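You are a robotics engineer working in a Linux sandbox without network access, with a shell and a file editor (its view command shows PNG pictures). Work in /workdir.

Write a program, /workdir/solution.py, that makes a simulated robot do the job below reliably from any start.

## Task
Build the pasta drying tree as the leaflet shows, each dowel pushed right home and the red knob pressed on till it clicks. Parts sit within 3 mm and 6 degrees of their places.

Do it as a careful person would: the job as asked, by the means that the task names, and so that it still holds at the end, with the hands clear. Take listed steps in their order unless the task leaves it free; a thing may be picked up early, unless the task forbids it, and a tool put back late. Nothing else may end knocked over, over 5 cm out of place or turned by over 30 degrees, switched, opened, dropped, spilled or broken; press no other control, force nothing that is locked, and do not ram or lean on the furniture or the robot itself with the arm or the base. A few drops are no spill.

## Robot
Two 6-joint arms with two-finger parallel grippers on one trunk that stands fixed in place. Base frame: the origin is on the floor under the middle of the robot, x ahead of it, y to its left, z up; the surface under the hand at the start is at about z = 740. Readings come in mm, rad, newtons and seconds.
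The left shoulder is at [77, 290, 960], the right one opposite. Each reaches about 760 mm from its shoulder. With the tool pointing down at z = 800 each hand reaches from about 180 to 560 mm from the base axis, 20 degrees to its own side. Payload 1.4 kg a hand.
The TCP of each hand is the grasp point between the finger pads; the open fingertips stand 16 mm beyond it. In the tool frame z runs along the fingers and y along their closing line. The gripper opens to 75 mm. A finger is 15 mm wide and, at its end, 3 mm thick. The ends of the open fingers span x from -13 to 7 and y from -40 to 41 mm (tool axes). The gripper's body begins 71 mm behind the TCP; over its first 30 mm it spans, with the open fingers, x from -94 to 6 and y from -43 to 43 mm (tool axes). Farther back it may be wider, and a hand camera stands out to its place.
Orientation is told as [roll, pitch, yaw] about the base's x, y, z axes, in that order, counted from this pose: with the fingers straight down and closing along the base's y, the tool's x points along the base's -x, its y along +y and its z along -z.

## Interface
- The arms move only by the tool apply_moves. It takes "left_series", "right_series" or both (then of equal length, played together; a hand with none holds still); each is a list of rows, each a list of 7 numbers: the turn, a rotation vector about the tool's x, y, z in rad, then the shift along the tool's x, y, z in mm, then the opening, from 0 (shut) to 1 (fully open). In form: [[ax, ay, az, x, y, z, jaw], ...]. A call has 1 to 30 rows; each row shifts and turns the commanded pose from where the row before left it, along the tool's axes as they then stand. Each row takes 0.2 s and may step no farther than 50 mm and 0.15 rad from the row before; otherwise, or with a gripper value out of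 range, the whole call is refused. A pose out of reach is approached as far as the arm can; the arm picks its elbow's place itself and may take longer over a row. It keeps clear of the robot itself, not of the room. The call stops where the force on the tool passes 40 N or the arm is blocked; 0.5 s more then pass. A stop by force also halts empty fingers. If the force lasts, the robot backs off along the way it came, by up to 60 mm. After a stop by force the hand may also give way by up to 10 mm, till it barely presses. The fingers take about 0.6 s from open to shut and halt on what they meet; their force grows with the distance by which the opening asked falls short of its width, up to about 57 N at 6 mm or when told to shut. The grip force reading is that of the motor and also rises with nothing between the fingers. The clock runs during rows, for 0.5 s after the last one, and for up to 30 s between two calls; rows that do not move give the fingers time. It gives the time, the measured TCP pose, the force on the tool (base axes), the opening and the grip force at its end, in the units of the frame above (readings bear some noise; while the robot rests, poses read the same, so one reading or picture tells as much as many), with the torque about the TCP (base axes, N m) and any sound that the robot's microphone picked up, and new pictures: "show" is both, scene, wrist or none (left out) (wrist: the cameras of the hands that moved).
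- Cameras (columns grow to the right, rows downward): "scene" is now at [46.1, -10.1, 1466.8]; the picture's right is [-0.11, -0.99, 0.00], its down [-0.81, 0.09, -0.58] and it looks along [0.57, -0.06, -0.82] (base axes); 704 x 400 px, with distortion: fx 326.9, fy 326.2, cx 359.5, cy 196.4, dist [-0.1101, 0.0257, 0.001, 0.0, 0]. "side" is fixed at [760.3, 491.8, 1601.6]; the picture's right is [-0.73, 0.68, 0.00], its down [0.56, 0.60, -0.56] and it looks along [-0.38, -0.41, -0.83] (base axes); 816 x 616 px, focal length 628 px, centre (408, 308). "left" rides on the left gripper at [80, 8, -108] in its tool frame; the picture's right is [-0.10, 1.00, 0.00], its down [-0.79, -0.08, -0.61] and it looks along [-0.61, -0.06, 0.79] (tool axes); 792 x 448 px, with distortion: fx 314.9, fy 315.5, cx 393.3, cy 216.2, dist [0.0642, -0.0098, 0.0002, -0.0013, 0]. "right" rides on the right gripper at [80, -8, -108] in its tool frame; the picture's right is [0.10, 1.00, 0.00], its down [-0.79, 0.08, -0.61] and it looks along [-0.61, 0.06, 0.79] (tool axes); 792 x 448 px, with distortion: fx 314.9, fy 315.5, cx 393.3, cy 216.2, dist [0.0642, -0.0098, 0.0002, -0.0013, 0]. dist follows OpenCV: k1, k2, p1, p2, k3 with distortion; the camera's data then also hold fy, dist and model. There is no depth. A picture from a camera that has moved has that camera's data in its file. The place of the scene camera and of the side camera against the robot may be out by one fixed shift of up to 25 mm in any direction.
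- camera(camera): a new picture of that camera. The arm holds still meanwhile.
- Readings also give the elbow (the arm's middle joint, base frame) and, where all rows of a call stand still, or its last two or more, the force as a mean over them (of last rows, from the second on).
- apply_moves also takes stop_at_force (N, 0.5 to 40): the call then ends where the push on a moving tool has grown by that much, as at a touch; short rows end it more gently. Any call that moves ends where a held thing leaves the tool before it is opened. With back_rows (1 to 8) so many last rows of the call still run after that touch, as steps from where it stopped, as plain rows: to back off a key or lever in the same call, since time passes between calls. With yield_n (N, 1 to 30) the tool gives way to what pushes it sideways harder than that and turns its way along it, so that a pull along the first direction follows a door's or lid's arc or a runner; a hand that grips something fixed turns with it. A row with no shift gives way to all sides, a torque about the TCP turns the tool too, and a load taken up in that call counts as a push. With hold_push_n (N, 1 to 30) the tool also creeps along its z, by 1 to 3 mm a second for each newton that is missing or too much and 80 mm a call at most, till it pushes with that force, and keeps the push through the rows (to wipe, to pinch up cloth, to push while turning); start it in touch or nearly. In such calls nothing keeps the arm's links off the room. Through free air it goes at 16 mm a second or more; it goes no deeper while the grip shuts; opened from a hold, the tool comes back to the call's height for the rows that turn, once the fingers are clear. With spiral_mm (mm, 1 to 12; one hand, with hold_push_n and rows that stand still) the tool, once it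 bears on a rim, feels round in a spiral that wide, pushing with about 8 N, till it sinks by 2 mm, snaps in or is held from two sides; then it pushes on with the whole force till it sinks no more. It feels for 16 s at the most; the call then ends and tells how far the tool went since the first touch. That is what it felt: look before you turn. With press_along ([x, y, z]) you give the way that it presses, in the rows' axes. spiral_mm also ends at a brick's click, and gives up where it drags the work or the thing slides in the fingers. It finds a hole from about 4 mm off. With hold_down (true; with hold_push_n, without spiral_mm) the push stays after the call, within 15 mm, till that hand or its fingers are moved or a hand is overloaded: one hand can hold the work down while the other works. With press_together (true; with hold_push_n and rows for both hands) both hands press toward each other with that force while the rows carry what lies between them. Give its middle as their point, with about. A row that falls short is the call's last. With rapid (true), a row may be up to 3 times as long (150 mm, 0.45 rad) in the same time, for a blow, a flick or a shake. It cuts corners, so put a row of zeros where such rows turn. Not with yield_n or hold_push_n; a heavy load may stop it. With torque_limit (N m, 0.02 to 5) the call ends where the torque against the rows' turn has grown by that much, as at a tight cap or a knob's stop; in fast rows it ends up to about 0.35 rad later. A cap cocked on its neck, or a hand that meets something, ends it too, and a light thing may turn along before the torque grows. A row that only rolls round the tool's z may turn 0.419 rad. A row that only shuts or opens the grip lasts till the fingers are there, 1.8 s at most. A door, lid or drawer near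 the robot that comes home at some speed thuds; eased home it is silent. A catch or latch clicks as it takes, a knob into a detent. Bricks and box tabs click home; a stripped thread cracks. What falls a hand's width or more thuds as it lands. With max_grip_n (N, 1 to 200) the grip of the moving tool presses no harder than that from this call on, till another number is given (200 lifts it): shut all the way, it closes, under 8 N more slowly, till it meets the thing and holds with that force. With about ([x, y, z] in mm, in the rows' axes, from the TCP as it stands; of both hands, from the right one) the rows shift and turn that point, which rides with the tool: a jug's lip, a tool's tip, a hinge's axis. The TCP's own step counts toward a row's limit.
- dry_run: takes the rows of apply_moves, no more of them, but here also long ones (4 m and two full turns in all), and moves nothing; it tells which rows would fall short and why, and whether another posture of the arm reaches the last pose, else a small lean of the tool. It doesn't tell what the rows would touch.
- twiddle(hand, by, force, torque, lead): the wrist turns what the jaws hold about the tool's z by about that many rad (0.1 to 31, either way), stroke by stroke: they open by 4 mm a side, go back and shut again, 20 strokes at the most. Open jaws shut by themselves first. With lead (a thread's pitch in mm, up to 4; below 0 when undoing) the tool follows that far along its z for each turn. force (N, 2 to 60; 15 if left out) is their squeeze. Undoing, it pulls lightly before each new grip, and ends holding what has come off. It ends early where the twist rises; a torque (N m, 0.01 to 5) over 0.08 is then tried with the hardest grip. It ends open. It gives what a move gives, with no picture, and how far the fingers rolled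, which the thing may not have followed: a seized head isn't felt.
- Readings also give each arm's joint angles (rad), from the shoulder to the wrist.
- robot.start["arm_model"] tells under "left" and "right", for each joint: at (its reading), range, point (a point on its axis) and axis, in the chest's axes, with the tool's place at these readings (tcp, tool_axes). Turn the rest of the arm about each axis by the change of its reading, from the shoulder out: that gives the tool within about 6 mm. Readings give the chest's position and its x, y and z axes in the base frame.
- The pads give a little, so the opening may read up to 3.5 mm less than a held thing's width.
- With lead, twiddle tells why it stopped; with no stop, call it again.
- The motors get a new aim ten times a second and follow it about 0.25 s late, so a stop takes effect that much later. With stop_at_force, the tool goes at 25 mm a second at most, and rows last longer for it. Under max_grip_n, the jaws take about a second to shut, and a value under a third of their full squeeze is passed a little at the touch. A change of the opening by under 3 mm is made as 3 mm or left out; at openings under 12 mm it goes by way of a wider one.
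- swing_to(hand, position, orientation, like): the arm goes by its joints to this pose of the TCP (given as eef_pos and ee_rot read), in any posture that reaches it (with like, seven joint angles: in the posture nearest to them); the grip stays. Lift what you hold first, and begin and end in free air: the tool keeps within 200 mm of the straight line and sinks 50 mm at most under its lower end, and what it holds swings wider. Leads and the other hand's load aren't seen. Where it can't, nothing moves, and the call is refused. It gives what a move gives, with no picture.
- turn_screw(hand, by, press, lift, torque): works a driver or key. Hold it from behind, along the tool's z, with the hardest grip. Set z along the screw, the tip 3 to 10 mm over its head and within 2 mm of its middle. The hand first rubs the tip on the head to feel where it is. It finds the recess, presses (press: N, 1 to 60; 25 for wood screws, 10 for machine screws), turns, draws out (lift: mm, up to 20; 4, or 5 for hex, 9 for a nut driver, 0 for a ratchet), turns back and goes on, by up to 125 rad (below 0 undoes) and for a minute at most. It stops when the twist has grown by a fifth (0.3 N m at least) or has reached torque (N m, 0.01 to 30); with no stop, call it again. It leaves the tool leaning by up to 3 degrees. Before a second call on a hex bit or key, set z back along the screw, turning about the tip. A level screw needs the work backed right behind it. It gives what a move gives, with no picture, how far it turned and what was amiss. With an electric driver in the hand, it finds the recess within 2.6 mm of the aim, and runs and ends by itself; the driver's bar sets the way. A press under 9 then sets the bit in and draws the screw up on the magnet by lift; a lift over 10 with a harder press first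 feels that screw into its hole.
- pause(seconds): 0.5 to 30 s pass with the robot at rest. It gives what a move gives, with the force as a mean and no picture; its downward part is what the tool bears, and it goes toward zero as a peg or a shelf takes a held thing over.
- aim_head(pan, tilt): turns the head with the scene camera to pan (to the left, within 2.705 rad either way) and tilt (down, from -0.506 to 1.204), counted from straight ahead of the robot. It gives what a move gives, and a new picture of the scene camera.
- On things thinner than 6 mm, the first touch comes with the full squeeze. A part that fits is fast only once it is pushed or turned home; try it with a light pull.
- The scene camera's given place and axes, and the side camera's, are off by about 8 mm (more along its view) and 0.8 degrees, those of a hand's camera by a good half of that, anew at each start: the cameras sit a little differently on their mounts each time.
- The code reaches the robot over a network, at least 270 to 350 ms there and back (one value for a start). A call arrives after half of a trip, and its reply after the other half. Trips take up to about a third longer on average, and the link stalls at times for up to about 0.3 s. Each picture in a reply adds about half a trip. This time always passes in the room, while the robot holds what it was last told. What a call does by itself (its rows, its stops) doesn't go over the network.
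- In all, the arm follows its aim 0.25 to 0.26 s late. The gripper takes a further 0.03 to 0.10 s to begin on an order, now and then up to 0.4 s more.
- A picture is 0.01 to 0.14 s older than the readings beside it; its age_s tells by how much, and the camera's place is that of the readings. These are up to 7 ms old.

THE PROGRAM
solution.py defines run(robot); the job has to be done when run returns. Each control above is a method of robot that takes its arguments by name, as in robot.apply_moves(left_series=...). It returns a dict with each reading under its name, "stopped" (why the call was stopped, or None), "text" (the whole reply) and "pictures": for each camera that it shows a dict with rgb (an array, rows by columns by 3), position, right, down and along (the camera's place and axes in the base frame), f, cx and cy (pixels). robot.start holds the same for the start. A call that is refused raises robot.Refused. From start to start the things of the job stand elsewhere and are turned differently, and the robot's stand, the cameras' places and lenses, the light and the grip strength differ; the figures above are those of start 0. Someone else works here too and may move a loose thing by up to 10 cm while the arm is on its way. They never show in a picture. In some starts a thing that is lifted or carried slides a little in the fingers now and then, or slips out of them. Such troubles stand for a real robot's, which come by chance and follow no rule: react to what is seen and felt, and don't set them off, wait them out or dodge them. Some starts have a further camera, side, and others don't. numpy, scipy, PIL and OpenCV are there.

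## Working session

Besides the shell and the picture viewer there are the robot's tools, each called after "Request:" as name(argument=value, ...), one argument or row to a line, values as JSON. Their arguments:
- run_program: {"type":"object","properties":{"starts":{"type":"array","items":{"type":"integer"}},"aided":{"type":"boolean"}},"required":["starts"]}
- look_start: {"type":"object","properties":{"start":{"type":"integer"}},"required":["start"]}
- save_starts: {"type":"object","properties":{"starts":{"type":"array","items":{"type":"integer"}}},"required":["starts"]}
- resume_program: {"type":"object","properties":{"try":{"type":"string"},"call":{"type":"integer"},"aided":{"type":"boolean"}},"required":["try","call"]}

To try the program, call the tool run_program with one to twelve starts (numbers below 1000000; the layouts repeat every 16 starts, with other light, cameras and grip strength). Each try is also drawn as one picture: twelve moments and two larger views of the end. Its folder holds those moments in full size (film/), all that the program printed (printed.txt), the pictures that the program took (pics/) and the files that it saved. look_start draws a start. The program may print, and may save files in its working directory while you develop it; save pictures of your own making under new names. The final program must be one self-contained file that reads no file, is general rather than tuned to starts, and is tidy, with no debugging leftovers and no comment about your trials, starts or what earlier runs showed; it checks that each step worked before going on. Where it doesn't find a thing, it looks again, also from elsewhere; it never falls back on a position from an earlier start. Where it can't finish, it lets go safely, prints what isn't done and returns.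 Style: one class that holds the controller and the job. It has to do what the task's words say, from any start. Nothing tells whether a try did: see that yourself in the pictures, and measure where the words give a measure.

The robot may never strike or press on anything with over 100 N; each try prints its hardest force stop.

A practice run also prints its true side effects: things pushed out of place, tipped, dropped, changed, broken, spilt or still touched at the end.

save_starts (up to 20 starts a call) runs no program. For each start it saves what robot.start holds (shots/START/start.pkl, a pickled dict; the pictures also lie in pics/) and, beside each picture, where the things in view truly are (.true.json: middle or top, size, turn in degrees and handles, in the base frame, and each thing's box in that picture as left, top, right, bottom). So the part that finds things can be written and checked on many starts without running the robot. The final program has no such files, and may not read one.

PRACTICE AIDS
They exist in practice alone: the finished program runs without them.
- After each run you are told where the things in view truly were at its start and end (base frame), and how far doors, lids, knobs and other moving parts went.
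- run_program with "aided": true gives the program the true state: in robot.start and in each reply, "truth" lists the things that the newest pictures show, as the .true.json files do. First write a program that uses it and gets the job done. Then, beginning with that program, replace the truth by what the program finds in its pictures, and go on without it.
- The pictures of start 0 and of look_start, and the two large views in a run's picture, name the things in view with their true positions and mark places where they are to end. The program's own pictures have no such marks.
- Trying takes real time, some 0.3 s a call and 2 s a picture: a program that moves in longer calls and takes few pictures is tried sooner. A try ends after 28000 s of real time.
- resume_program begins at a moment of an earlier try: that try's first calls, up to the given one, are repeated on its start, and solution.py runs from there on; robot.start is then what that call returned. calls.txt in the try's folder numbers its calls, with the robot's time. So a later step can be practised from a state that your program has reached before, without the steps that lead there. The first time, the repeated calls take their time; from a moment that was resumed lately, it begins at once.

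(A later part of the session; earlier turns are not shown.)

```bash
cd /workdir/dev; cat src/10_geometry* src/20_robot* src/30_shapes*
```

```text
"""Builds the pasta drying tree with two soft arms.

One Kalman filter holds the places of the parts together with the errors of the arms and cameras, and is
fed with the edges that the cameras see. Lengths are in mm, angles in rad, poses are 4 x 4 matrices.
"""

import re
from functools import partial
from types import SimpleNamespace as Box

import cv2
import numpy as np
from scipy.spatial import ConvexHull
from scipy.spatial.transform import Rotation

# ---------------------------------------------------------------------------------------------- poses

X, Y, Z = np.eye(3)
DEGREE = np.pi / 180


def length(vectors):
    return np.linalg.norm(vectors, axis=-1)


def unit(vectors):
    return vectors / np.maximum(length(vectors), 1e-12)[..., None]


def frame(at=(0, 0, 0), axes=np.eye(3)):
    """A pose, or a stack of poses, from its origin and its axes (as columns)."""
    pose = np.zeros(np.broadcast_shapes(np.shape(at)[:-1], np.shape(axes)[:-2]) + (4, 4))
    pose[..., :3, :3], pose[..., :3, 3], pose[..., 3, 3] = axes, at, 1
    return pose


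def shift(x=0.0, y=0.0, z=0.0):
    return frame(np.stack(np.broadcast_arrays(x, y, z), -1))


def spin(axis, angle):
    vectors = np.multiply.outer(angle, axis)
    return frame(axes=Rotation.from_rotvec(vectors.reshape(-1, 3)).as_matrix().reshape(vectors.shape + (3,)))


def twist(six):
    return frame(six[:3], cv2.Rodrigues(np.array(six[3:], float))[0])


def twist_of(pose):
    return np.r_[pose[:3, 3], Rotation.from_matrix(pose[:3, :3]).as_rotvec()]


def inverse(pose):
    back = np.swapaxes(pose[..., :3, :3], -1, -2)
    return frame(-(back @ pose[..., :3, 3:])[..., 0], back)


def carry(pose, points):
    moved = np.atleast_2d(points) @ np.swapaxes(pose[..., :3, :3], -1, -2) + pose[..., None, :3, 3]
    return moved[..., 0, :] if np.ndim(points) == 1 else moved


def adjoint(pose):
    """Turns a small motion along a pose's own axes into one along its parent's."""
    axes = pose[:3, :3]
    return np.block([[axes, np.cross(pose[:3, 3], axes.T).T], [np.zeros((3, 3)), axes]])


def glide(start, end, shares):
    """Poses on the straight way between two poses."""
    step = twist_of(inverse(start) @ end)
    return np.array([start @ twist(step * share) for share in shares])


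def stands(pose):
    return pose[2, 2] > 0.7


def heading(vector):
    return np.arctan2(vector[..., 1], vector[..., 0])


def wrapped(angle, period=2 * np.pi):
    return (angle + period / 2) % period - period / 2


def mesh(*ranges):
    """All combinations of the given values, one flat array for each."""
    return [values.ravel() for values in np.meshgrid(*ranges, indexing='ij')]


def spread(shifts, degrees):
    """The covariance of a pose from its standard deviations."""
    return np.diag(np.r_[np.broadcast_to(shifts, 3), np.broadcast_to(degrees, 3) * DEGREE] ** 2)


def level_spread(pose, shifts, degrees):
    """The covariance of a pose from its standard deviations along and about the base's axes."""
    turn = adjoint(frame(axes=pose[:3, :3].T))
    return turn @ spread(shifts, degrees) @ turn.T


def hand_down(pitch=0.0, yaw=0.0):
    """The hand's attitude with the fingers down, then tipped forward by pitch and turned by yaw."""
    return spin(Z, yaw) @ spin(Y, np.pi - np.asarray(pitch))


# ---------------------------------------------------------------------------------------------- the robot

HANDS = ('left', 'right')
OTHER = {'left': 'right', 'right': 'left'}
SHOULDER = {'left': np.array([60.0, 300.0, 960.0]), 'right': np.array([60.0, -300.0, 960.0])}
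HIP, UPPER_ARM, FOREARM, CRANK, WRIST = 20.0, 264.0, 252.3, 0.2402, 74.0
WRIST_TO_TCP = np.array([44.0, 0.0, 166.3])
JOINT_LOW = np.array([-2.3, -1.45, 0.5, -1.5, -1.3, -2.0])
JOINT_HIGH = np.array([2.3, 2.0, 2.9, 1.5, 1.3, 2.0])
JOINT_STIFFNESS = np.array([80.0, 80.0, 80.0, 10.0, 10.0, 10.0]) * 1000   # N mm per rad
JOINT_FRICTION = np.array([2.5, 3.5, 3.5, 3.0, 3.0, 3.0]) / 1000          # rad by which a joint trails its aim
JOINT_LEVER = np.array([450.0, 450.0, 350.0, 250.0, 200.0, 150.0])        # mm of travel per rad, roughly
FULL_GAP = 75.0
ARM_GUARD = 26.0                                                          # the robot keeps its arms this far apart
PARK = {'left': shift(200, 480, 1000) @ hand_down(0.2, 0.9), 'right': shift(200, -480, 1000) @ hand_down(0.2, -0.9)}
ROBOT_PLATE = (shift(-38, 0, 845), np.array([200.0, 430.0, 35.0]))
ARM_FOOT = np.array([62.0, 62.0, 60.0])
ROBOT_MAST = (shift(-20, 0, 1200), np.array([70.0, 70.0, 340.0]))

# The left finger in the tool frame, with y counted from the pad: cross sections, and the edges that its camera sees.
FINGER_SECTIONS = ([(6.3, -0.9, 17), (6.3, 2.3, 17), (-3, -0.6, 17), (-3, 2.3, 17)],
                   [(6.3, 0.9, -13), (6.3, 7.5, -13), (-30, 0.8, -13), (-30, 7.5, -13)],
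                   [(6.4, 3.7, -62), (6.4, 24, -52), (6.4, 24, -62), (-75, 3.7, -62), (-75, 24, -62)])
FINGER_EDGES = (((6.3, -0.69, 13.8), (6.38, 2.81, -45.3)), ((-6.2, -0.37, 12.6), (-36.8, 1.23, -20.9)),
                ((6.1, 2.86, 13.1), (6.19, 7.0, -10.1)), ((6.22, 8.32, -14.9), (6.53, 22.8, -50.0)))
# Balls (x, y, z, radius) that fill one finger, and the rest of the hand with its camera.
FINGER_BALLS = np.array([(2, 1, 12.5, 4.5), (-1, 2, 3, 8), (-3, 4, -12, 10), (-20, 4, -13, 9), (-7, 8, -33, 14),
                         (-35, 8, -35, 14), (-10, 12, -52, 16), (-40, 12, -54, 16)], float)
HAND_BALLS = np.array([(x, y, -86, 27) for x in (-70, -44, -18) for y in (-32, 0, 32)]
                      + [(-44, 0, -128, 38), (-44, 0, -166, 42), (82, 0, -115, 25), (35, 0, -118, 22)], float)
# Balls that fill the upper arm, the forearm and the wrist with its motor, each in the frame of its link.
LINK_BALLS = (np.array([(0, 0, 106, 45), (0, 0, 185, 45)], float),
              np.array([(0, 0, 0, 55), (0, 0, 63, 48), (0, 0, 126, 42), (0, 0, 189, 40)], float),
              np.array([(0, 0, 0, 45), (-62, 0, 48, 36), (-62, 0, 74, 38)], float))


def arm_at(hand, joints):
    """The tool's pose, and a point on and the direction of each joint's axis, for one or many postures."""
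    swing, shoulder, elbow, nod, wag, roll = np.moveaxis(joints, -1, 0)
    links = [frame(SHOULDER[hand]) @ spin(Z, swing)]
    links.append(links[-1] @ shift(x=HIP) @ spin(Y, shoulder))
    links.append(links[-1] @ shift(z=UPPER_ARM) @ spin(Y, elbow - CRANK))
    links.append(links[-1] @ shift(z=FOREARM) @ spin(Y, nod + CRANK))
    links.append(links[-1] @ shift(z=WRIST) @ spin(X, wag))
    links.append(links[-1] @ spin(Z, roll))
    return Box(tool=links[-1] @ frame(WRIST_TO_TCP), links=links, points=np.stack([link[..., :3, 3] for link in links], -2),
               axes=np.stack([link[..., :3, k] for link, k in zip(links, (2, 1, 1, 1, 0, 2))], -2))


def joints_at(hand, tool):
    """The elbow-up posture for one or many tool poses; a pose beyond reach gives a stretched elbow."""
    wrist = carry(tool, -WRIST_TO_TCP) - SHOULDER[hand]
    swing = heading(wrist)
    axes = spin(Z, -swing) @ tool
    pitch = np.arctan2(axes[..., 0, 2], axes[..., 2, 2]) % (2 * np.pi)
    out = length(wrist[..., :2]) - HIP - WRIST * np.sin(pitch)
    up = wrist[..., 2] - WRIST * np.cos(pitch)
    bend = np.arccos(np.clip((out ** 2 + up ** 2 - UPPER_ARM ** 2 - FOREARM ** 2) / (2 * UPPER_ARM * FOREARM), -1, 1))
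    shoulder = np.arctan2(out, up) - np.arctan2(FOREARM * np.sin(bend), UPPER_ARM + FOREARM * np.cos(bend))
    return np.stack([swing, shoulder, bend + CRANK, pitch - shoulder - bend - CRANK,
                     -np.arcsin(np.clip(axes[..., 1, 2], -1, 1)), np.arctan2(axes[..., 1, 0], axes[..., 1, 1])], -1)


def leeway(joints):
    """The least distance of any joint from its limit; below 0 the posture is out of reach."""
    return np.minimum(joints - JOINT_LOW, JOINT_HIGH - joints).min(-1)


def strain(joints):
    """A cost that prefers postures with a straight wrist and room to spare."""
    return 0.6 * joints[..., 4] ** 2 + 0.25 * joints[..., 5] ** 2 + 12 * np.clip(0.2 - leeway(joints), 0, None)


def place_balls(pose, balls):
    centres = carry(pose, balls[:, :3])
    return np.concatenate([centres, np.broadcast_to(balls[:, 3:], centres.shape[:-1] + (1,))], -1)


def finger_balls(gap):
    return np.vstack([(FINGER_BALLS + (0, gap / 2, 0, 0)) * (1, side, 1, 1) for side in (-1, 1)])


def hand_balls(tool, gap):
    return place_balls(tool, np.vstack([finger_balls(gap), HAND_BALLS]))


def link_balls(arm):
    return np.concatenate([place_balls(link, balls) for link, balls in zip(arm.links[1:], LINK_BALLS)], -2)


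def gap_to_box(balls, pose, half):
    beyond = np.abs((balls[..., :3] - pose[:3, 3]) @ pose[:3, :3]) - half
    return (length(np.maximum(beyond, 0)) + np.minimum(beyond.max(-1), 0) - balls[..., 3]).min(-1)


def gap_to_balls(balls, others):
    square = (balls[..., :3] ** 2).sum(-1)[..., None] + (others[:, :3] ** 2).sum(-1) - 2 * balls[..., :3] @ others[:, :3].T
    return (np.sqrt(np.maximum(square, 0)) - balls[..., 3:] - others[:, 3]).min((-1, -2))


# ---------------------------------------------------------------------------------------------- the parts

def slab(x0, x1, y0, y1, z0, z1):
    return np.column_stack(mesh((x0, x1), (y0, y1), (z0, z1))).astype(float)


def tenon(z0, z1):
    return np.vstack([slab(-12, 12, -8, 8, z0, z1 - 2), slab(-10, 10, -6, 6, z1, z1)])


def lathe(profile, sides):
    angles = (np.arange(sides) + 0.5) * 2 * np.pi / sides
    return np.vstack([np.c_[r * np.cos(angles), r * np.sin(angles), np.full(sides, z)] for r, z in profile])


def octagon(height):
    radius = 20 / np.cos(np.pi / 8)
    return lathe([(radius, 0), (radius, height)], 8)


def planes_of(corners):
    return np.unique(np.round(ConvexHull(corners).equations, 5), axis=0)


def within(solids, points, margin=0.0):
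    inside = [(points @ planes[:, :3].T + planes[:, 3]).max(1) < margin for planes in solids]
    return np.any([np.zeros(len(points), bool)] + inside, 0)


def edge_rows(corners, step):
    """Samples along the edges of a convex piece: point, tangent, and the normals of the two faces."""
    corners = np.unique(np.round(corners, 6), axis=0)
    hull, rows = ConvexHull(corners), []
    for face, neighbours in enumerate(hull.neighbors):
        for corner, other in enumerate(neighbours):
            first, second = hull.equations[[face, other], :3]
            if other > face and first @ second < 0.9999:
                a, b = corners[np.delete(hull.simplices[face], corner)]
                count = max(1, round(length(b - a) / step))
                rows += [(a + (b - a) * (k + 0.5) / count, unit(b - a), first, second) for k in range(count)]
    return np.array(rows)


def mark_rows(points, tangents, normal):
    """Samples of a line that is drawn on a face."""
    return np.stack(np.broadcast_arrays(points, unit(tangents), normal, normal), 1)


def shape(pieces, step=3.0, marks=()):
    """A body of convex pieces: its solids, and samples of all edges but the seams between the pieces."""
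    solids, kept = [planes_of(piece) for piece in pieces], list(marks)
    for k, piece in enumerate(pieces):
        rows, others = edge_rows(piece, step), solids[:k] + solids[k + 1:]
        keep = ~within(others, rows[:, 0] + 0.02 * (rows[:, 2] + rows[:, 3]))
        for near, far in ((2, 3), (3, 2)):
            normal = rows[:, near].copy()
            onward = rows[:, 0] + 0.05 * unit(rows[:, far] - normal * np.sum(normal * rows[:, far], 1, keepdims=True))
            below, above = within(others, onward - 0.02 * normal), within(others, onward + 0.02 * normal)
            keep &= above | ~below
            rows[below & above, far] = normal[below & above]
        kept.append(rows[keep])
    points, tangents, first, second = np.swapaxes(np.concatenate(kept), 0, 1)
    bend = np.sum(first * second, 1)
    return Box(solids=solids, points=points, tangents=tangents, first=first, second=second,
               smooth=(bend > 0.8) & (bend < 0.9999), sunk=1.7 * within(solids, points + 0.1 * unit(first + second)))


def kind(label, pieces, bulk, step=3.0, marks=(), pits=(), twins=frame()[None], tracked=True, lean=0.0):
    """A kind of thing.

    bulk: boxes round it, the main one first. pits: the mouths of its dark holes. twins: turns that leave it as it is.
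    """
    boxes = [(frame((corners.max(0) + corners.min(0)) / 2), np.ptp(corners, axis=0) / 2) for corners in bulk]
    balls = []
    for pose, half in boxes:
        radius = half.min()
        places = mesh(*[np.linspace(radius - h, h - radius, int(np.ceil(min(h / radius, 12)))) for h in half])
        balls += [(*centre, radius) for centre in np.column_stack(places) + pose[:3, 3]]
    boxes = [(spin(Y, lean) @ pose, half) for pose, half in boxes]
    pieces = [carry(spin(Y, lean), piece) for piece in pieces]
    return Box(label=label, fine=shape(pieces, step, marks), rough=shape(bulk[:1], max(step, boxes[0][1].max() / 7)),
               boxes=boxes, balls=np.array(balls), middle=boxes[0][0][:3, 3], pits=pits, twins=twins, tracked=tracked,
               pitch=np.clip(np.median(boxes[0][1]) / 3, 4, 12))


def end_for_end(thing):
    return frame(thing.middle) @ spin(X, np.pi) @ frame(-thing.middle)


def rim_of(mouth):
    """The dark rim of a countersunk hole."""
    angles = np.arange(16) * np.pi / 8
    ring = np.c_[np.cos(angles), np.sin(angles), 0 * angles] @ mouth[:3, :3].T
    return mark_rows(carry(mouth, -Z) + 5.3 * ring, np.cross(mouth[:3, 2], ring), mouth[:3, 2])


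def gripper_solids(gap):
    pieces = [slab(62, 102, -20, 20, -140, -90), slab(-80, -8, -36, 36, -210, -120), slab(-94, 6.4, -50, 50, -120, -61)]
    for side in (-1, 1):
        pieces += [(np.array(a + b) + (0, gap / 2, 0)) * (1, side, 1) for a, b in zip(FINGER_SECTIONS, FINGER_SECTIONS[1:])]
    return [planes_of(piece) for piece in pieces]


def finger_marks(gap):
    rows = []
    for side in (-1, 1):
        for ends in FINGER_EDGES:
            a, b = (np.array(ends) + (0, gap / 2, 0)) * (1, side, 1)
            rows.append(mark_rows(np.linspace(a, b, 16), b - a, X))
    return shape([], marks=rows)


# Each part has its origin at the middle of the end that goes on first, and is pushed home against its z.
TABLE = 740.0
BAR_HEIGHT, PLAIN_HEIGHT, DRILLED_HEIGHT, KNOB_CENTRE = 30.0, 95.0, 165.0, 21.5
DOWEL_LENGTH, HOLE_DEPTH, RACK_HEIGHT = 190.0, 30.0, 21.0
FLIP = spin(Z, np.pi)
SPINS = spin(Z, np.arange(0, 360, 15) * DEGREE)
LAID = spin(Y, np.pi / 2) @ spin(Z, np.pi)   # takes z to x, and x up
MOUTHS = np.array([spin(Z, (k - 2) * np.pi / 4) @ shift(20, 0, 45 + 15 * k) @ LAID for k in range(8)])
MORTISE = spin(X, np.pi)
DOWEL_SEATS = MOUTHS @ shift(z=-HOLE_DEPTH)
KNOB_PROFILE = [(15.5 * np.cos(a), KNOB_CENTRE + 15.5 * np.sin(a)) for a in np.arange(-45, 90, 15) * DEGREE]

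FOOT = kind('foot bar', [slab(-140, -25.3, -25, 25, 0, 30), slab(25.3, 140, -25, 25, 0, 30),
                         slab(-25.3, 25.3, -25, 25, 0, 15), tenon(15, 56)],
            [slab(-140, 140, -25, 25, 0, 30), slab(-12, 12, -8, 8, 30, 56)])
CROSS = kind('cross bar', [carry(turn, piece) for turn in (frame(), FLIP) for piece in (
                 slab(-25, 25, 25.4, 140, 0, 30),
                 np.vstack([slab(-25, 25, 8.25, 25.4, 15, 29), slab(-25, 25, 9.25, 25.4, 30, 30)]),
                 np.vstack([slab(12.3, 25, -9.25, 9.25, 15, 29), slab(13.3, 25, -9.25, 9.25, 30, 30)]))],
             [slab(-25, 25, -140, 140, 0, 30)], pits=[shift(z=30)])
PLAIN = kind('plain post', [octagon(PLAIN_HEIGHT), tenon(PLAIN_HEIGHT, 121)],
             [slab(-19, 19, -19, 19, 0, 102), slab(-12, 12, -8, 8, 102, 121)], 2.0, pits=[MORTISE])
DRILLED = kind('drilled post', [octagon(DRILLED_HEIGHT), lathe([(5, DRILLED_HEIGHT), (5, 176), (4, 177)], 24)],
               [slab(-19, 19, -19, 19, 0, DRILLED_HEIGHT), slab(-5, 5, -5, 5, DRILLED_HEIGHT, 177)], 2.0,
               [rim_of(mouth) for mouth in MOUTHS], [MORTISE, *MOUTHS])
DOWEL = kind('dowel', [lathe([(3.5, 0), (5, 1.5), (5, DOWEL_LENGTH - 1.5), (3.5, DOWEL_LENGTH)], 24)],
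             [slab(-4.5, 4.5, -4.5, 4.5, 0, DOWEL_LENGTH)],
             twins=np.vstack([SPINS, shift(z=DOWEL_LENGTH) @ spin(X, np.pi) @ SPINS]))
KNOB = kind('knob', [lathe(KNOB_PROFILE, 32), lathe([(12.5, 0), (12.5, 11)], 32)], [slab(-13, 13, -13, 13, 4, 35)], twins=SPINS)
RACK = kind('dowel rest', [slab(-72, 72, -154, 154, 0, 6)], [slab(-72, 72, -154, 154, 0, 7), slab(-75, -57, -154, 154, 7, 25),
                                                           slab(57, 75, -154, 154, 7, 25)], 20.0, tracked=False)
LEAFLET = kind('leaflet', [slab(0, 4, -220, 220, 0, 310)], [slab(0, 40, -230, 230, 0, 315)], 20.0,
               tracked=False, lean=28 * DEGREE)
LINK_SOLIDS = [[planes_of(box)] for box in 2 * [slab(-50, 50, -50, 50, -40, 300)] + [slab(-92, 40, -38, 38, -40, 108)]]
BARS, POSTS = ('foot', 'cross'), ('plain', 'drilled')
DOWELS = [f'dowel {k + 1}' for k in range(8)]
KINDS = {'foot': FOOT, 'cross': CROSS, 'drilled': DRILLED, 'plain': PLAIN, 'knob': KNOB,
         **dict.fromkeys(DOWELS, DOWEL), 'rack': RACK, 'leaflet': LEAFLET}


def stance(pose, turns, *alike, propped=False):
    """A way to rest: the turns (degrees) at which it is looked for, and the flips that leave the silhouette alike."""
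    return Box(pose=pose, turns=np.arange(*turns) * DEGREE, alike=np.array([frame(), *alike]), propped=propped)


def on_edge(roll):
    """The cross bar, rolled about its length."""
    return shift(z=25 * np.sin(roll)) @ spin(Y, roll)


TOPPLED = shift(z=20) @ LAID
ROLLED = shift(z=12.4) @ spin(Y, -8.4 * DEGREE) @ LAID   # the knob on its side
FLAT, STANDING = stance(frame(), (0, 180, 4)), stance(frame(), (0, 90, 30))
ON_RACK = stance(shift(z=RACK_HEIGHT) @ LAID, (0, 180, 3))
# The ways in which each part is looked for, the usual one first.
STANCES = {'foot': [FLAT], 'knob': [STANDING],
           'cross': [FLAT, *(stance(on_edge(roll * DEGREE), (0, 360, 4), propped=True) for roll in (30, 60)),
                     stance(on_edge(np.pi / 2), (0, 180, 4), end_for_end(CROSS))],
           **{name: [STANDING, stance(TOPPLED, (0, 180, 4), end_for_end(KINDS[name]))] for name in POSTS}}
STAND_OFF, LIFT = 55.0, 40.0


def grips(points, pitches, yaws, widths, costs, base=frame(), weak=False):
    """Poses of the hand on a part: the pads at each point, the hand tipped and turned by so many degrees."""
    poses = base @ frame(points) @ hand_down(pitches * DEGREE, yaws * DEGREE) @ shift(z=-5)
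    return Box(poses=poses, widths=widths + 0 * costs, weak=weak + 0 * costs, costs=costs + 3.0 * weak,
               opening=min(FULL_GAP, np.max(widths) + 24))


def foot_grips():
    pitches, yaws = mesh(np.arange(-26, 56, 8), np.arange(0, 360, 90))
    return grips((0, 0, 46), pitches, yaws, np.where(yaws % 180, 24, 16), (pitches / 45) ** 2 + 0.2 * (yaws % 180 > 0))


def cross_grips():
    places, pitches, yaws = mesh((-115, -85, -60, -46, 46, 60, 85, 115), np.arange(-30, 51, 10), (90, 270))
    return grips(np.c_[0 * places, places, 0 * places + 18], pitches, yaws, 50, (places / 55) ** 2 + (pitches / 45) ** 2)


def edgewise_grips():
    """On the cross bar's top and bottom, from one side."""
    sides, places, pitches, yaws = mesh((-1, 1), (-60, -40, 40, 60), np.arange(-30, 51, 10), (90, 270))
    turned = shift(z=15) @ spin(Y, sides * np.pi / 2)
    return grips(np.c_[0 * places, places, 0 * places + 14], pitches, yaws, 30, (places / 55) ** 2 + (pitches / 45) ** 2, turned)


def post_grips(height, depths=(16, 32, 48, 72)):
    """From above near the top; from the side, as for a post that lies, near the middle."""
    depths, pitches, yaws = mesh(depths, (-128, -108, -88, -72, *range(-32, 66, 8), 88), np.arange(0, 360, 45))
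    costs = np.minimum(((pitches - 15) / 40) ** 2, 4) + np.abs(depths - np.where(np.abs(pitches) > 44, height / 2, 32)) / 60
    return grips(np.outer(height - depths, Z), pitches, yaws, 40, costs)


def knob_grips(lowest, highest):
    """Round the ball; with the fingers less far over it where the table is in their way."""
    pitches, backs = mesh(np.arange(lowest, highest + 1, 5), (0, 4))
    points = KNOB_CENTRE * Z - backs[:, None] * hand_down(pitches * DEGREE)[:, :3, 2]
    return grips(points, pitches, 0, 31, ((pitches - 20) / 40) ** 2 + 0.5 * backs)


def dowel_grips():
    places, heights, pitches = mesh((115, 125, 135, 175), (2, 9), np.arange(10, 51, 5))
    costs = ((pitches - 50) / 40) ** 2 + ((places - 135) / 40) ** 2 + 1.0 * (heights > 2)
    return grips(np.c_[places, 0 * places, heights], pitches, 180, 10, costs, inverse(LAID), (heights > 2) | (pitches < 20))


def steadying_grips(holes):
    """Grips on the drilled post level with one of these holes, from behind it and to one side."""
    holes, rises, pitches = mesh(holes, (0, 8), np.arange(36, 69, 8))
    costs = ((pitches - 68) / 30) ** 2 + 0.3 * (rises == 0)
    return grips(np.outer(MOUTHS[holes, 2, 3] + rises, Z), pitches, heading(MOUTHS[holes, :3, 2]) / DEGREE - 45, 40, costs)


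GRIPS = {'foot': foot_grips(), 'cross': cross_grips(), 'plain': post_grips(PLAIN_HEIGHT), 'drilled': post_grips(DRILLED_HEIGHT),
         'knob': knob_grips(-40, 60), **dict.fromkeys(DOWELS, dowel_grips())}
# Further grips, which only serve to move a fallen part.
SPARE_GRIPS = {'cross': edgewise_grips(), 'plain': post_grips(PLAIN_HEIGHT, (8, 85)),
               'drilled': post_grips(DRILLED_HEIGHT, (8, 100, 125, 150)), 'knob': knob_grips(-100, 100)}

# How the parts join: on what, in which of these seats, how deep, how close and how much too high to aim,
# the least force of the last push, and how much they wobble afterwards.
HALF_TURNS = np.array([frame(), FLIP])
JOINS = {'cross': Box(base='foot', seats=HALF_TURNS, depth=41.0, play=1.2, high=0.0, firm=8.0, wobble=0.3),
         'plain': Box(base='foot', seats=shift(z=BAR_HEIGHT) @ HALF_TURNS, depth=26.0, play=1.1, high=0.0, firm=8.0, wobble=1.0),
         'drilled': Box(base='plain', seats=shift(z=PLAIN_HEIGHT) @ HALF_TURNS, depth=26.0, play=1.1, high=0.0, firm=8.0, wobble=1.0),
         'knob': Box(base='drilled', seats=shift(z=DRILLED_HEIGHT) @ SPINS, depth=12.0, play=0.8, high=0.0, firm=8.0, wobble=0.3)}
DOWEL_JOINS = [Box(base='drilled', seats=seat @ SPINS, depth=HOLE_DEPTH, play=0.9, high=0.6, firm=19.0, wobble=0.4)
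               for seat in DOWEL_SEATS]
```

```bash
cd /workdir/dev; cat src/40_pictures* src/50_filter*
```

```text
# ---------------------------------------------------------------------------------------------- pictures

def view_of(camera, picture):
    """A picture made ready for measuring. Its tone is high on wood and on the knob, and low on the table."""
    axes = Rotation.from_matrix(np.c_[picture['right'], picture['down'], picture['along']]).as_matrix()
    image = cv2.GaussianBlur(np.asarray(picture['rgb'], np.float32), (0, 0), 0.7)
    red, _, blue = np.moveaxis(np.log(image + 15), -1, 0)
    return Box(camera=camera, image=image, tone=red - blue + 0.5 * np.minimum(blue, 4.3),
               given=frame(picture['position'], axes), focal=np.array([picture['f'], picture.get('fy', picture['f'])]),
               centre=np.array([picture['cx'], picture['cy']]) - 0.5, dist=np.asarray(picture.get('dist', np.zeros(5)), float))


def project(view, points):
    """Pixels of points in the camera's frame."""
    depth = np.maximum(points[..., 2], 1e-3)
    x, y = points[..., 0] / depth, points[..., 1] / depth
    k1, k2, p1, p2, k3 = view.dist
    r2 = np.minimum(x * x + y * y, 2.5)
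    gain = 1 + r2 * (k1 + r2 * (k2 + r2 * k3))
    bent = (x * gain + 2 * p1 * x * y + p2 * (r2 + 2 * x * x), y * gain + p1 * (r2 + 2 * y * y) + 2 * p2 * x * y)
    return np.stack(bent, -1) * view.focal + view.centre


def in_picture(view, points, border=4):
    pixels = project(view, points)
    return (points[..., 2] > 45) & np.all((pixels > border) & (pixels < np.array(view.tone.shape[::-1]) - 1 - border), -1)


def sample(image, pixels, method=cv2.INTER_LINEAR):
    """Values of an image at a two-dimensional array of pixels."""
    pixels = np.clip(pixels, -5000, 5000).astype(np.float32)
    return cv2.remap(image, pixels[..., 0], pixels[..., 1], method, borderMode=cv2.BORDER_REPLICATE)


def hidden(points, eye, solids, margin):
    """Which points lie behind one of the solids, grown by margin, as seen from eye."""
    covered = np.zeros(len(points), bool)
    for planes in solids:
        start = planes[:, :3] @ eye + planes[:, 3] - margin
        slope = (points - eye) @ planes[:, :3].T
        cross = -start / np.where(np.abs(slope) < 1e-9, 1e-9, slope)
        covered |= np.where(slope < -1e-9, cross, 0).max(1) < np.where(slope < -1e-9, 1, cross).min(1).clip(None, 1)
    return covered


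def visible(view, points, blockers):
    """Which points of the camera's frame show. blockers: (solids, their pose in that frame, margin)."""
    shown = in_picture(view, points)
    for solids, pose, margin in blockers:
        if shown.any():
            back = inverse(pose)
            shown[shown] = ~hidden(carry(back, points[shown]), back[:3, 3], solids, margin)
    return shown


def outline(view, model, pose, blockers=()):
    """The numbers of a shape's edge samples that show, and which of them lie on its silhouette."""
    sight = inverse(pose)[:3, 3] - model.points
    first, second = np.sum(sight * model.first, 1) > 0, np.sum(sight * model.second, 1) > 0
    picks = np.flatnonzero(np.where(model.smooth, first ^ second, first | second))
    points = model.points[picks] + model.sunk[picks, None] * unit(sight[picks])
    picks = picks[visible(view, carry(pose, points), [(model.solids, pose, -0.05), *blockers])]
    return picks, (first ^ second)[picks]


def trace(view, model, pose, picks):
    """Where edge samples lie in the picture, their outward normals, and how they move with the shape's pose."""
    points = carry(pose, model.points[picks])
    pixels = project(view, points)
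    by_shift = np.stack([project(view, points + 0.01 * axis) - pixels for axis in (X, Y, Z)], -1) * 100
    along = unit(np.einsum('nij,nj->ni', by_shift, model.tangents[picks] @ pose[:3, :3].T))
    outward = np.einsum('nij,nj->ni', by_shift, (model.first[picks] + model.second[picks]) @ pose[:3, :3].T)
    normals = np.c_[-along[:, 1], along[:, 0]]
    normals *= np.where(np.sum(outward * normals, 1) < 0, -1, 1)[:, None]
    return Box(pixels=pixels, normals=normals, scale=view.focal[0] / points[:, 2],
               slopes=np.concatenate([by_shift, np.cross(points[:, None], by_shift)], -1))


def edges_near(view, line, reach):
    """For each sample the three strongest edges within reach.

    Gives their offsets along its normal and, from 0 to 1, how clear they are and how much like wood on their inner side.
    """
    steps = np.arange(-reach - 2, reach + 2.01, 0.5)
    across = line.pixels[:, None] + steps[:, None] * line.normals[:, None]
    along = (line.normals[:, ::-1] * (1, -1))[:, None]
    profile = sum(sample(view.image, across + side * along, cv2.INTER_CUBIC) for side in (-1.5, 0, 1.5)).clip(0) / 3
    slope = length(profile[:, 4:-2] - profile[:, 2:-4])
    before, middle, after = slope[:, :-2], slope[:, 1:-1], slope[:, 2:]
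    peaks = np.where((middle > before) & (middle >= after), middle, 0)
    places = steps[4:-4] + 0.25 * (before - after) / np.minimum(before - 2 * middle + after, -1e-6)
    warmth = np.log((profile[:, :-8, 0] + 5) / (profile[:, :-8, 2] + 5))
    peaks, places, warmth = (np.take_along_axis(values, np.argsort(-peaks, 1)[:, :3], 1) for values in (peaks, places, warmth))
    strength = peaks * np.clip(110 / (profile.mean((1, 2)) + 25), 0.9, 2.2)[:, None]
    trust = np.clip(strength / 14 - 0.15, 0, 1) * (0.7 + 0.3 * strength / (strength[:, :1] + 1e-6))
    return places, trust, np.clip(0.3 + 3.5 * warmth, 0.3, 1)


def contrast(tone, inner, outer):
    """From -1 to 1: how much more like wood the inner pixels are than the outer ones; 0 where the tone is blanked."""
    return np.nan_to_num(np.tanh((sample(tone, inner) - sample(tone, outer)) / 0.4))


def relief(view, tone, inner, outer):
    """Like contrast, but for wood that lies on wood: where the outer pixels are blanked, any change of shade counts."""
    inside, outside = (np.log(sample(view.image, pixels) + 15) for pixels in (inner, outer))
    shade = np.tanh(length(inside - outside) / 0.4) * np.sign(inside[..., 0] - inside[..., 2] - 0.2)
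    return np.where(np.isnan(sample(tone, outer)), 0.5 * shade, contrast(tone, inner, outer))


def scan(view, eye, rate, thing, stances, spots):
    """Tries a thing in every stance on every spot; gives each spot's best pose and how its silhouette is rated."""
    back, model, scores = inverse(eye), thing.rough, []
    gap = min(7.0, thing.boxes[0][1].min() + 1.5)
    for stance in stances:
        points = carry(stance, model.points) + spots[:, None]
        tangents, first, second = (v @ stance[:3, :3].T for v in (model.tangents, model.first, model.second))
        sight = eye[:3, 3] - points
        rim = (np.sum(sight * first, -1) > 0) ^ (np.sum(sight * second, -1) > 0)
        used = rim.any(0)
        outward = unit(np.cross(tangents[used], sight[:, used]))
        outward *= gap * np.sign(np.sum(outward * (first + second)[used], -1, keepdims=True))
        inner, outer = (project(view, carry(back, points[:, used] + side * outward)) for side in (-0.7, 1))
        scores.append(np.sum(rate(inner, outer) * rim[:, used], 1) / rim.sum(1))
    return frame(spots) @ stances[np.argmax(scores, 0)], np.max(scores, 0)


def largest_blob(mask, size):
    opened = cv2.morphologyEx(mask.astype(np.uint8), cv2.MORPH_OPEN, np.ones((size, size)))
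    labels = cv2.connectedComponents(opened)[1]
    return labels == 1 + np.argmax(np.bincount(labels.ravel(), minlength=2)[1:])


def blank(view, eye, tone, thing, pose):
    """Blanks the part of a tone picture that a thing covers."""
    cover = np.zeros(tone.shape, np.uint8)
    for centre, half in thing.boxes:
        corners = carry(inverse(eye) @ pose @ centre, slab(-1, 1, -1, 1, -1, 1) * half)
        cv2.fillConvexPoly(cover, cv2.convexHull(project(view, corners).clip(-5000, 5000).round().astype(np.int32)), 1)
    tone[cover > 0] = np.nan


def darkness(view, thing, pose, blockers=()):
    """How dark the picture is where a thing at this pose (in the camera's frame) has its holes, summed over them."""
    total = 0.0
    for pit in thing.pits:
        mouth = pose @ pit
        facing = -unit(mouth[:3, 3]) @ mouth[:3, 2]
        points = carry(mouth, np.array([(0, 0, 0.2), (16, 0, 0.2), (-16, 0, 0.2)]))
        if facing > 0.2 and visible(view, points[:1], blockers)[0]:
            hole, *beside = np.log(sample(view.image, project(view, points)[None])[0, :, 0] + 10)
            total += np.clip(np.mean(beside) - hole, 0, 1.5) - 0.25
    return total


# ---------------------------------------------------------------------------------------------- the job

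ARM_ERROR = np.diag((np.array([1.5, 1.5, 1.5, 2.0, 2.0, 3.0]) * DEGREE) ** 2)
ARM_PLAY = spread(1.8, 0.45)
READING_NOISE = spread(0.4, 0.1)
BEST_SITE = np.array([400.0, -60.0])
HEIGHTS = {'plain': BAR_HEIGHT, 'drilled': BAR_HEIGHT + PLAIN_HEIGHT, 'knob': BAR_HEIGHT + PLAIN_HEIGHT + DRILLED_HEIGHT}
SITE_RADIUS = 165.0                # round the post, the table has to be free for the base to turn
KEEP_OFF = {'plain': 175.0, 'drilled': 175.0, 'knob': 270.0}   # nearer to the site, a part is in the way or out of reach
PUSH_HEADING = 103 * DEGREE        # where a hole points while its dowel is pushed in
LIGHT_PUSH, STRONGEST_PUSH = 4.5, 33.0   # N
LONGEST_LEAD = 0.43                # rad; a joint that lags farther behind its aim counts as blocked
FOUND = 0.42                       # the least support with which a thing counts as seen
TRIES = 6
LOOKOUTS = (('right', (480, -330, 870)), ('left', (480, 330, 870)), ('right', (480, -60, 870)), ('left', (480, 60, 870)))
PUSHER, HOLDER = 'left', 'right'


class Job:
    """Sees, plans and moves. A step that fails raises RuntimeError and is tried again after a fresh look."""

    def __init__(self, robot):
        self.robot = robot
        self.values, self.parents, self.slots, self.covariance = {}, {}, {}, np.zeros((0, 0))
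        self.joints, self.gap, self.force, self.bracket = {}, {}, {}, {}
        self.lost, self.unchecked, self.table, self.site = set(KINDS), set(), None, None
        self.taken, self.seats, self.placed, self.bad_holds, self.snapped = {}, {}, {}, [], False
        self.dropped, self.left_at, self.refuted = set(), {}, []
        self.put('stand', None, frame(), spread(15, 0))
        self.put('neck', 'stand', frame(), spread(0, 0))
        self.put('scene', 'neck', frame(), spread((6, 6, 10), 0.7))
        for hand in HANDS:
            self.put(f'{hand} arm', None, np.zeros(6), ARM_ERROR)
            self.put(f'{hand} hand', f'{hand} arm', frame(), ARM_PLAY)
        self.read(robot.start)
        for hand in HANDS:
            given = view_of(hand, robot.start['pictures'][hand]).given
            self.bracket[hand] = inverse(arm_at(hand, self.joints[hand]).tool) @ given
            self.put(hand, f'{hand} hand', self.bracket[hand], spread(4, 0.35))
        self.aim = dict(self.joints)
        self.trim = {hand: np.zeros(6) for hand in HANDS}
        self.jaw = dict.fromkeys(HANDS, FULL_GAP)

    # ------------------------------------------------------------------------------------------ the filter
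    # Every camera, hand and thing is a node whose value is its pose on its parent; an arm's value is the
    # error of its joint readings. The covariance covers small changes of all the values.

    def put(self, name, parent, value, doubt):
        """Sets a node anew, forgetting what was known of it."""
        if name not in self.slots:
            self.slots[name] = slice(len(self.covariance), len(self.covariance) + 6)
            self.covariance = np.pad(self.covariance, (0, 6))
        slot = self.slots[name]
        self.covariance[slot], self.covariance[:, slot] = 0, 0
        self.covariance[slot, slot] = doubt
        self.values[name], self.parents[name] = value, parent

    def loosen(self, name, doubt):
        self.covariance[self.slots[name], self.slots[name]] += doubt

    def locate(self, name):
        """A node's pose in the base frame, and how that moves with the values."""
        if name is None:
            return frame(), np.zeros((6, len(self.covariance)))
        pose, slopes = self.locate(self.parents[name])
        if name.endswith(' arm'):
            hand = name.split()[0]
            arm = arm_at(hand, self.joints[hand] + self.values[name])
            slopes[:, self.slots[name]] = np.c_[np.cross(arm.points, arm.axes), arm.axes].T
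            return arm.tool, slopes
        pose = pose @ self.values[name]
        slopes[:, self.slots[name]] = adjoint(pose)
        return pose, slopes

    def pose(self, name):
        return self.locate(name)[0]

    def lineage(self, name):
        return [] if name is None else [name, *self.lineage(self.parents[name])]

    def things(self):
        return [name for name in KINDS if name in self.values and not self.lost.intersection(self.lineage(name))]

    def parts(self):
        return [name for name in self.things() if KINDS[name].tracked]

    def riders(self, name):
        """The things that ride on a hand or on a thing, that thing included."""
        return [other for other in self.things() if name in self.lineage(other)]

    def hang(self, name, parent):
        """Makes a node ride on another parent from now on."""
        (pose, slopes), (base, base_slopes) = self.locate(name), self.locate(parent)
        change = np.eye(len(self.covariance))
        change[self.slots[name]] = adjoint(inverse(pose)) @ (slopes - base_slopes)
        self.covariance = change @ self.covariance @ change.T
        self.values[name], self.parents[name] = twist(twist_of(inverse(base) @ pose)), parent

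    def uproot(self, name, parent):
        """Hangs one of several joined parts on another parent, and the rest of them on that part."""
        chain = [node for node in self.lineage(name) if node in KINDS]
        for node, below in zip(chain, [parent] + chain):
            self.hang(node, below)

    def relabel(self, name, twin):
        """Takes a thing to lie turned in a way that leaves its outline as it is."""
        change = np.eye(len(self.covariance))
        change[self.slots[name], self.slots[name]] = adjoint(inverse(twin))
        self.covariance = change @ self.covariance @ change.T
        self.values[name] = self.values[name] @ twin

    def stepped(self, values, step):
        return {name: value + step[self.slots[name]] if value.ndim == 1 else value @ twist(step[self.slots[name]])
                for name, value in values.items()}

    def pin(self, name, base, place, doubt):
        """Tells the filter that a node lies at place on base, within this doubt."""
        (pose, slopes), (base_pose, base_slopes) = self.locate(name), self.locate(base)
        slopes = adjoint(inverse(pose)) @ (slopes - base_slopes)
        gain = self.covariance @ slopes.T @ np.linalg.inv(slopes @ self.covariance @ slopes.T + doubt)
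        self.values = self.stepped(self.values, gain @ twist_of(inverse(pose) @ base_pose @ place))
        self.covariance = self.covariance - gain @ slopes @ self.covariance

    def read(self, reply):
        for hand in HANDS:
            axes = Rotation.from_euler('xyz', reply[f'{hand}_ee_rot']).as_matrix()
            self.note_posture(hand, frame(reply[f'{hand}_eef_pos'], axes) @ hand_down())
            self.gap[hand], self.force[hand] = reply[f'{hand}_finger_gap'], np.array(reply[f'{hand}_wrist_force'])

    def note_posture(self, hand, tool):
        """Takes a reading of the tool's pose; the farther the arm has gone, the less is known of its play."""
        joints = joints_at(hand, tool)
        way = length(joints - self.joints.get(hand, joints))
        self.joints[hand] = joints
        if way > 1e-3:
            name, kept = f'{hand} hand', np.exp(-way / 0.8)
            self.values[name] = twist(kept * twist_of(self.values[name]))
            self.covariance[self.slots[name]] *= kept
            self.covariance[:, self.slots[name]] *= kept
            self.loosen(name, (1 - kept ** 2) * ARM_PLAY + READING_NOISE * min(1.0, way / 0.01))

    # ------------------------------------------------------------------------------------------ seeing

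    def photo(self, camera):
        view = view_of(camera, self.robot.camera(camera=camera)['pictures'][camera])
        if camera == 'scene':
            self.values['neck'] = view.given
        return view

    def blockers(self, camera, eye=None):
        """All that may stand in a camera's way, by name: solids, their pose in the camera's frame, and a margin."""
        back = inverse(self.pose(camera) if eye is None else eye)
        found = {name: (KINDS[name].fine.solids, back @ self.pose(name), 0.8) for name in self.things()}
        for hand in HANDS:
            if hand == camera:
                found[f'{hand} hand'] = (gripper_solids(self.gap[hand])[2:], inverse(self.values[hand]), 1.0)
            else:
                found[f'{hand} hand'] = (gripper_solids(self.gap[hand]), back @ self.pose(f'{hand} hand'), 3.0)
                for k, link in enumerate(arm_at(hand, self.joints[hand]).links[1:4]):
                    found[f'{hand} link {k}'] = (LINK_SOLIDS[k], back @ link, 0.0)
        return found

    def lay(self, sights, root, anew):
        """Lays each sight's edges into its picture; anew also works out which show. Seams between parts have no say."""
        blockers = {camera: self.blockers(camera) for camera in {s.view.camera for s in sights}} if anew else None
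        for sight in sights:
            (eye, eye_slopes), (pose, slopes) = self.locate(sight.view.camera), self.locate(sight.name)
            pose = inverse(eye) @ pose
            if anew:
                others = {name: blocker for name, blocker in blockers[sight.view.camera].items() if name != sight.name}
                sight.picks, sight.rim = outline(sight.view, sight.model, pose, others.values())
                sight.say = np.where(sight.rim, 1, 0.1)
                for solids, place, _ in [others[name] for name in BARS + POSTS if name in others and sight.name in KINDS]:
                    seam = within(solids, carry(inverse(place) @ pose, sight.model.points[sight.picks]), 4.0)
                    sight.rim[seam], sight.say[seam] = False, 0
            sight.line = trace(sight.view, sight.model, pose, sight.picks)
            sight.modes = adjoint(inverse(eye)) @ (slopes - eye_slopes) @ root
        return [sight for sight in sights if len(sight.picks)]

    def hunt(self, sights):
        """A coarse search along the filter's main doubts for the step that best lays the silhouettes on wood."""
        stride = max(1, sum(sight.rim.sum() for sight in sights) // 200)
        rims = [(s, np.flatnonzero(s.rim)[::stride]) for s in sights if s.rim.any()]
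        moves = [s.line.slopes[picks].reshape(-1, 6) @ s.modes for s, picks in rims]
        if not moves:
            return 0.0
        _, sizes, modes = np.linalg.svd(np.vstack(moves) / np.sqrt(sum(map(len, moves)) / 2), full_matrices=False)
        modes = modes[sizes > 1.0][:8].T
        if not modes.size:
            return 0.0
        random, mean, root = np.random.default_rng(0), np.zeros(modes.shape[1]), 1.3 * np.eye(modes.shape[1])
        for gap, count in ((5, 5000), (4, 2000), (3, 1000), (2.5, 800), (2, 600), (1.5, 600)):
            tries = mean + random.standard_normal((count, len(mean))) @ root.T
            scores = -0.3 * np.sum(tries ** 2, 1)
            for (sight, picks), move in zip(rims, moves):
                pixels = sight.line.pixels[picks] + (tries @ (move @ modes).T).reshape(count, -1, 2)
                reach = gap * sight.line.normals[picks] * (0.5 if sight.view.camera == 'scene' else 1)
                scores += contrast(sight.view.tone, pixels - reach, pixels + reach).sum(1)
            best, weights = tries[np.argsort(-scores)[:30]], np.linspace(1, 0.1, 30) ** 2
            mean = np.average(best, 0, weights)
            root = np.linalg.cholesky(1.5 * np.atleast_2d(np.cov(best.T, aweights=weights)) + 0.03 * root @ root.T)
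        return modes @ best[:5].mean(0)

    def settle(self, sights, prior, root, total, widths):
        """Draws the edges home from a first guess, trusting ever narrower bands of pixels round them."""
        for number, width in enumerate(widths):
            self.values = self.stepped(prior, root @ total)
            shown = self.lay(sights, root, number == 0)
            for sight in shown:
                sight.width = max(0.5, width * (0.6 if sight.view.camera == 'scene' else 1))
                sight.offsets, sight.clear, wooden = edges_near(sight.view, sight.line, max(5, round(2 * sight.width)))
                sight.trust = sight.clear * (wooden if sight.name in KINDS else 1)
                sight.slopes = np.einsum('nij,ni->nj', sight.line.slopes, sight.line.normals)
                sight.density = np.clip(np.r_[length(np.diff(sight.line.pixels, axis=0)), 3] / 3, 0.2, 1)
            step = np.zeros(len(total))
            for _ in range(3):
                information, pull, score = np.eye(len(total)), -total, 0.0
                for sight in shown:
                    weights, offsets = self.match(sight, sight.slopes @ (sight.modes @ step))
                    information = information + sight.modes.T @ (sight.slopes.T * weights @ sight.slopes) @ sight.modes
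                    pull = pull + sight.modes.T @ (sight.slopes.T @ (weights * offsets))
                    score += weights.sum()
                step = np.linalg.solve(information, pull)
            total = total + step
        return Box(total=total, information=information, score=score - 0.5 * total @ total)

    def fit(self, sights):
        """Updates the filter with the edges of these sights, and notes on each which of them were found."""
        sizes, axes = np.linalg.eigh(self.covariance)
        root = axes[:, sizes > 1e-12] * np.sqrt(sizes[sizes > 1e-12])
        prior, still = self.values, np.zeros(root.shape[1])
        guesses = [still, still + self.hunt(self.lay(sights, root, True))]
        best = max((self.settle(sights, prior, root, guess, (4, 3, 2, 1.4, 1)) for guess in guesses), key=lambda fit: fit.score)
        best = self.settle(sights, prior, root, best.total, (1, 0.7, 0.5, 0.5))
        self.values = self.stepped(prior, root @ best.total)
        self.covariance = root @ np.linalg.solve(best.information, root.T)

    @staticmethod
    def match(sight, expected):
        """Picks for each sample the edge that agrees best with the offset expected; gives weights and offsets."""
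        sight.errors = np.abs(sight.offsets - expected[:, None])
        agreement = sight.trust / (1 + (sight.errors / (1.5 * sight.width)) ** 2) ** 2
        best = (np.arange(len(expected)), np.argmax(agreement, 1))
        return agreement[best] * sight.density / max(1.0, sight.width) ** 2, sight.offsets[best]

    @staticmethod
    def merit(sights):
        """How closely the fitted silhouettes lie on edges of wood, from 0 to 1; every picture has about the same say."""
        found, count = 1.5, 2.5
        for sight in [sight for sight in sights if len(sight.picks)]:
            weights = sight.density * sight.rim * min(1, 25 / (sight.density @ sight.rim + 1))
            found, count = found + weights @ (sight.trust / (1 + (sight.errors / 2) ** 4)).max(1), count + weights.sum()
        return found / count

    def support(self, name, sights):
        """The share of a thing's edges that was found, for that way of moving it in which the share is least."""
        middle, found, expected, count = self.pose(name) @ frame(KINDS[name].middle), 0, 0, 25
        for sight in sights:
            slopes = sight.slopes @ adjoint(inverse(self.pose(sight.view.camera)) @ middle) / sight.line.scale[:, None]
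            glare = sample(sight.view.image, sight.line.pixels[None])[0].min(-1) > 240
            weights = sight.density * sight.say * np.where(glare, 0.2, 1)
            hits = np.any((sight.errors < np.clip(2.5 * sight.line.scale, 2, 5)[:, None]) & (sight.clear > 0.15), 1)
            found, expected = found + slopes.T * (weights * hits) @ slopes, expected + slopes.T * weights @ slopes
            count += weights.sum()
        slight = 0.02 * count * np.diag([1, 1, 1, 1600, 1600, 1600])
        return np.linalg.eigvals(np.linalg.solve(expected + slight, found + slight)).real.min()

    def sights(self, views, names):
        return [Box(view=view, name=name, model=KINDS[name].fine) for view in views for name in names
                if in_picture(view, carry(inverse(self.pose(view.camera)) @ self.pose(name), KINDS[name].balls[:, :3]), -40).any()]

    def judge(self, sights):
        """The support of each thing of which enough shows in these fitted sights."""
        shown = {name: [sight for sight in sights if sight.name == name and len(sight.picks)] for name in KINDS}
        return {name: self.support(name, own) for name, own in shown.items() if sum(sight.density.sum() for sight in own) > 8}

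    def see(self, views, names=None):
        """Fits the things to the pictures, leaving out those that are not where they were. Gives their support."""
        sights = self.sights(views, self.parts() if names is None else names)
        before, seen = (self.values, self.covariance), {}
        while sights:
            for in_own_hand in (True, False):
                group = [sight for sight in sights if (sight.name in self.riders(f'{sight.view.camera} hand')) == in_own_hand]
                if group:
                    self.fit(group)
            seen.update(self.judge(sights))
            if all(seen.get(sight.name, 1) > FOUND for sight in sights):
                break
            self.values, self.covariance = before
            sights = [sight for sight in sights if seen.get(sight.name, 0) > FOUND]
        return seen

    def find_mount(self, hand, views):
        """Finds where a hand's camera sits, from the edges of the open fingers."""
        model, mount = finger_marks(self.gap[hand]), self.bracket[hand]
        moves = np.column_stack(mesh(*[np.arange(-12, 12.1, 1.5)] * 3))
        scores = np.zeros(len(moves))
        for view in views:
            normals, image = trace(view, model, inverse(mount), slice(None)).normals, np.log(view.image + 15)
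            for batch in np.array_split(np.arange(len(moves)), 10):
                pixels = project(view, carry(inverse(mount), model.points - moves[batch, None]))
                profile = np.array([sample(image, pixels + step * normals) for step in range(-3, 4)])
                scores[batch] += np.minimum(length(profile[2:] - profile[:-2]).max(0), 0.25).mean(1)
        self.put(hand, f'{hand} hand', frame(moves[np.argmax(scores)]) @ mount, spread(1.5, 0.35))
        self.fit([Box(view=view, name=f'{hand} hand', model=model) for view in views])
        self.loosen(hand, spread(0.3, 0.1))

    def likenesses(self, name):
        """The turns of a part that cannot be told apart from afar: a post's sides and ends, the ways a knob may lie."""
        pose, ball = self.pose(name), shift(z=KNOB_CENTRE)
        if name == 'knob':
            rolled = spin(Z, np.arange(0, 360, 6) * DEGREE) @ frame(axes=ROLLED[:3, :3])
            return inverse(pose) @ frame((pose @ ball)[:3, 3]) @ np.vstack([frame()[None], rolled]) @ inverse(ball)
        if name not in POSTS:
            return frame()[None]
        if stands(pose):
            return spin(Z, np.arange(0, 360, 4) * DEGREE)
        shifts, rolls = mesh(np.arange(-30, 31, 2), np.arange(0, 360, 45) * DEGREE)
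        return np.vstack([flip @ shift(z=shifts) @ spin(Z, rolls) for flip in (frame(), end_for_end(KINDS[name]))])

    def find_turn(self, name, view):
        """Finds from its finer edges and its holes how a part is turned."""
        thing, turns = KINDS[name], self.likenesses(name)
        blockers = [blocker for other, blocker in self.blockers(view.camera).items() if other != name]
        scores = np.zeros(len(turns))
        for k, pose in enumerate(inverse(self.pose(view.camera)) @ self.pose(name) @ turns):
            picks, _ = outline(view, thing.fine, pose, blockers)
            if len(picks):
                offsets, trust, _ = edges_near(view, trace(view, thing.fine, pose, picks), 2)
                scores[k] = np.sum((trust / (1 + offsets ** 2)).max(1) - 0.2) + 30 * darkness(view, thing, pose, blockers)
        self.relabel(name, turns[np.argmax(scores)])
        self.jog(name, 1, 3)
```

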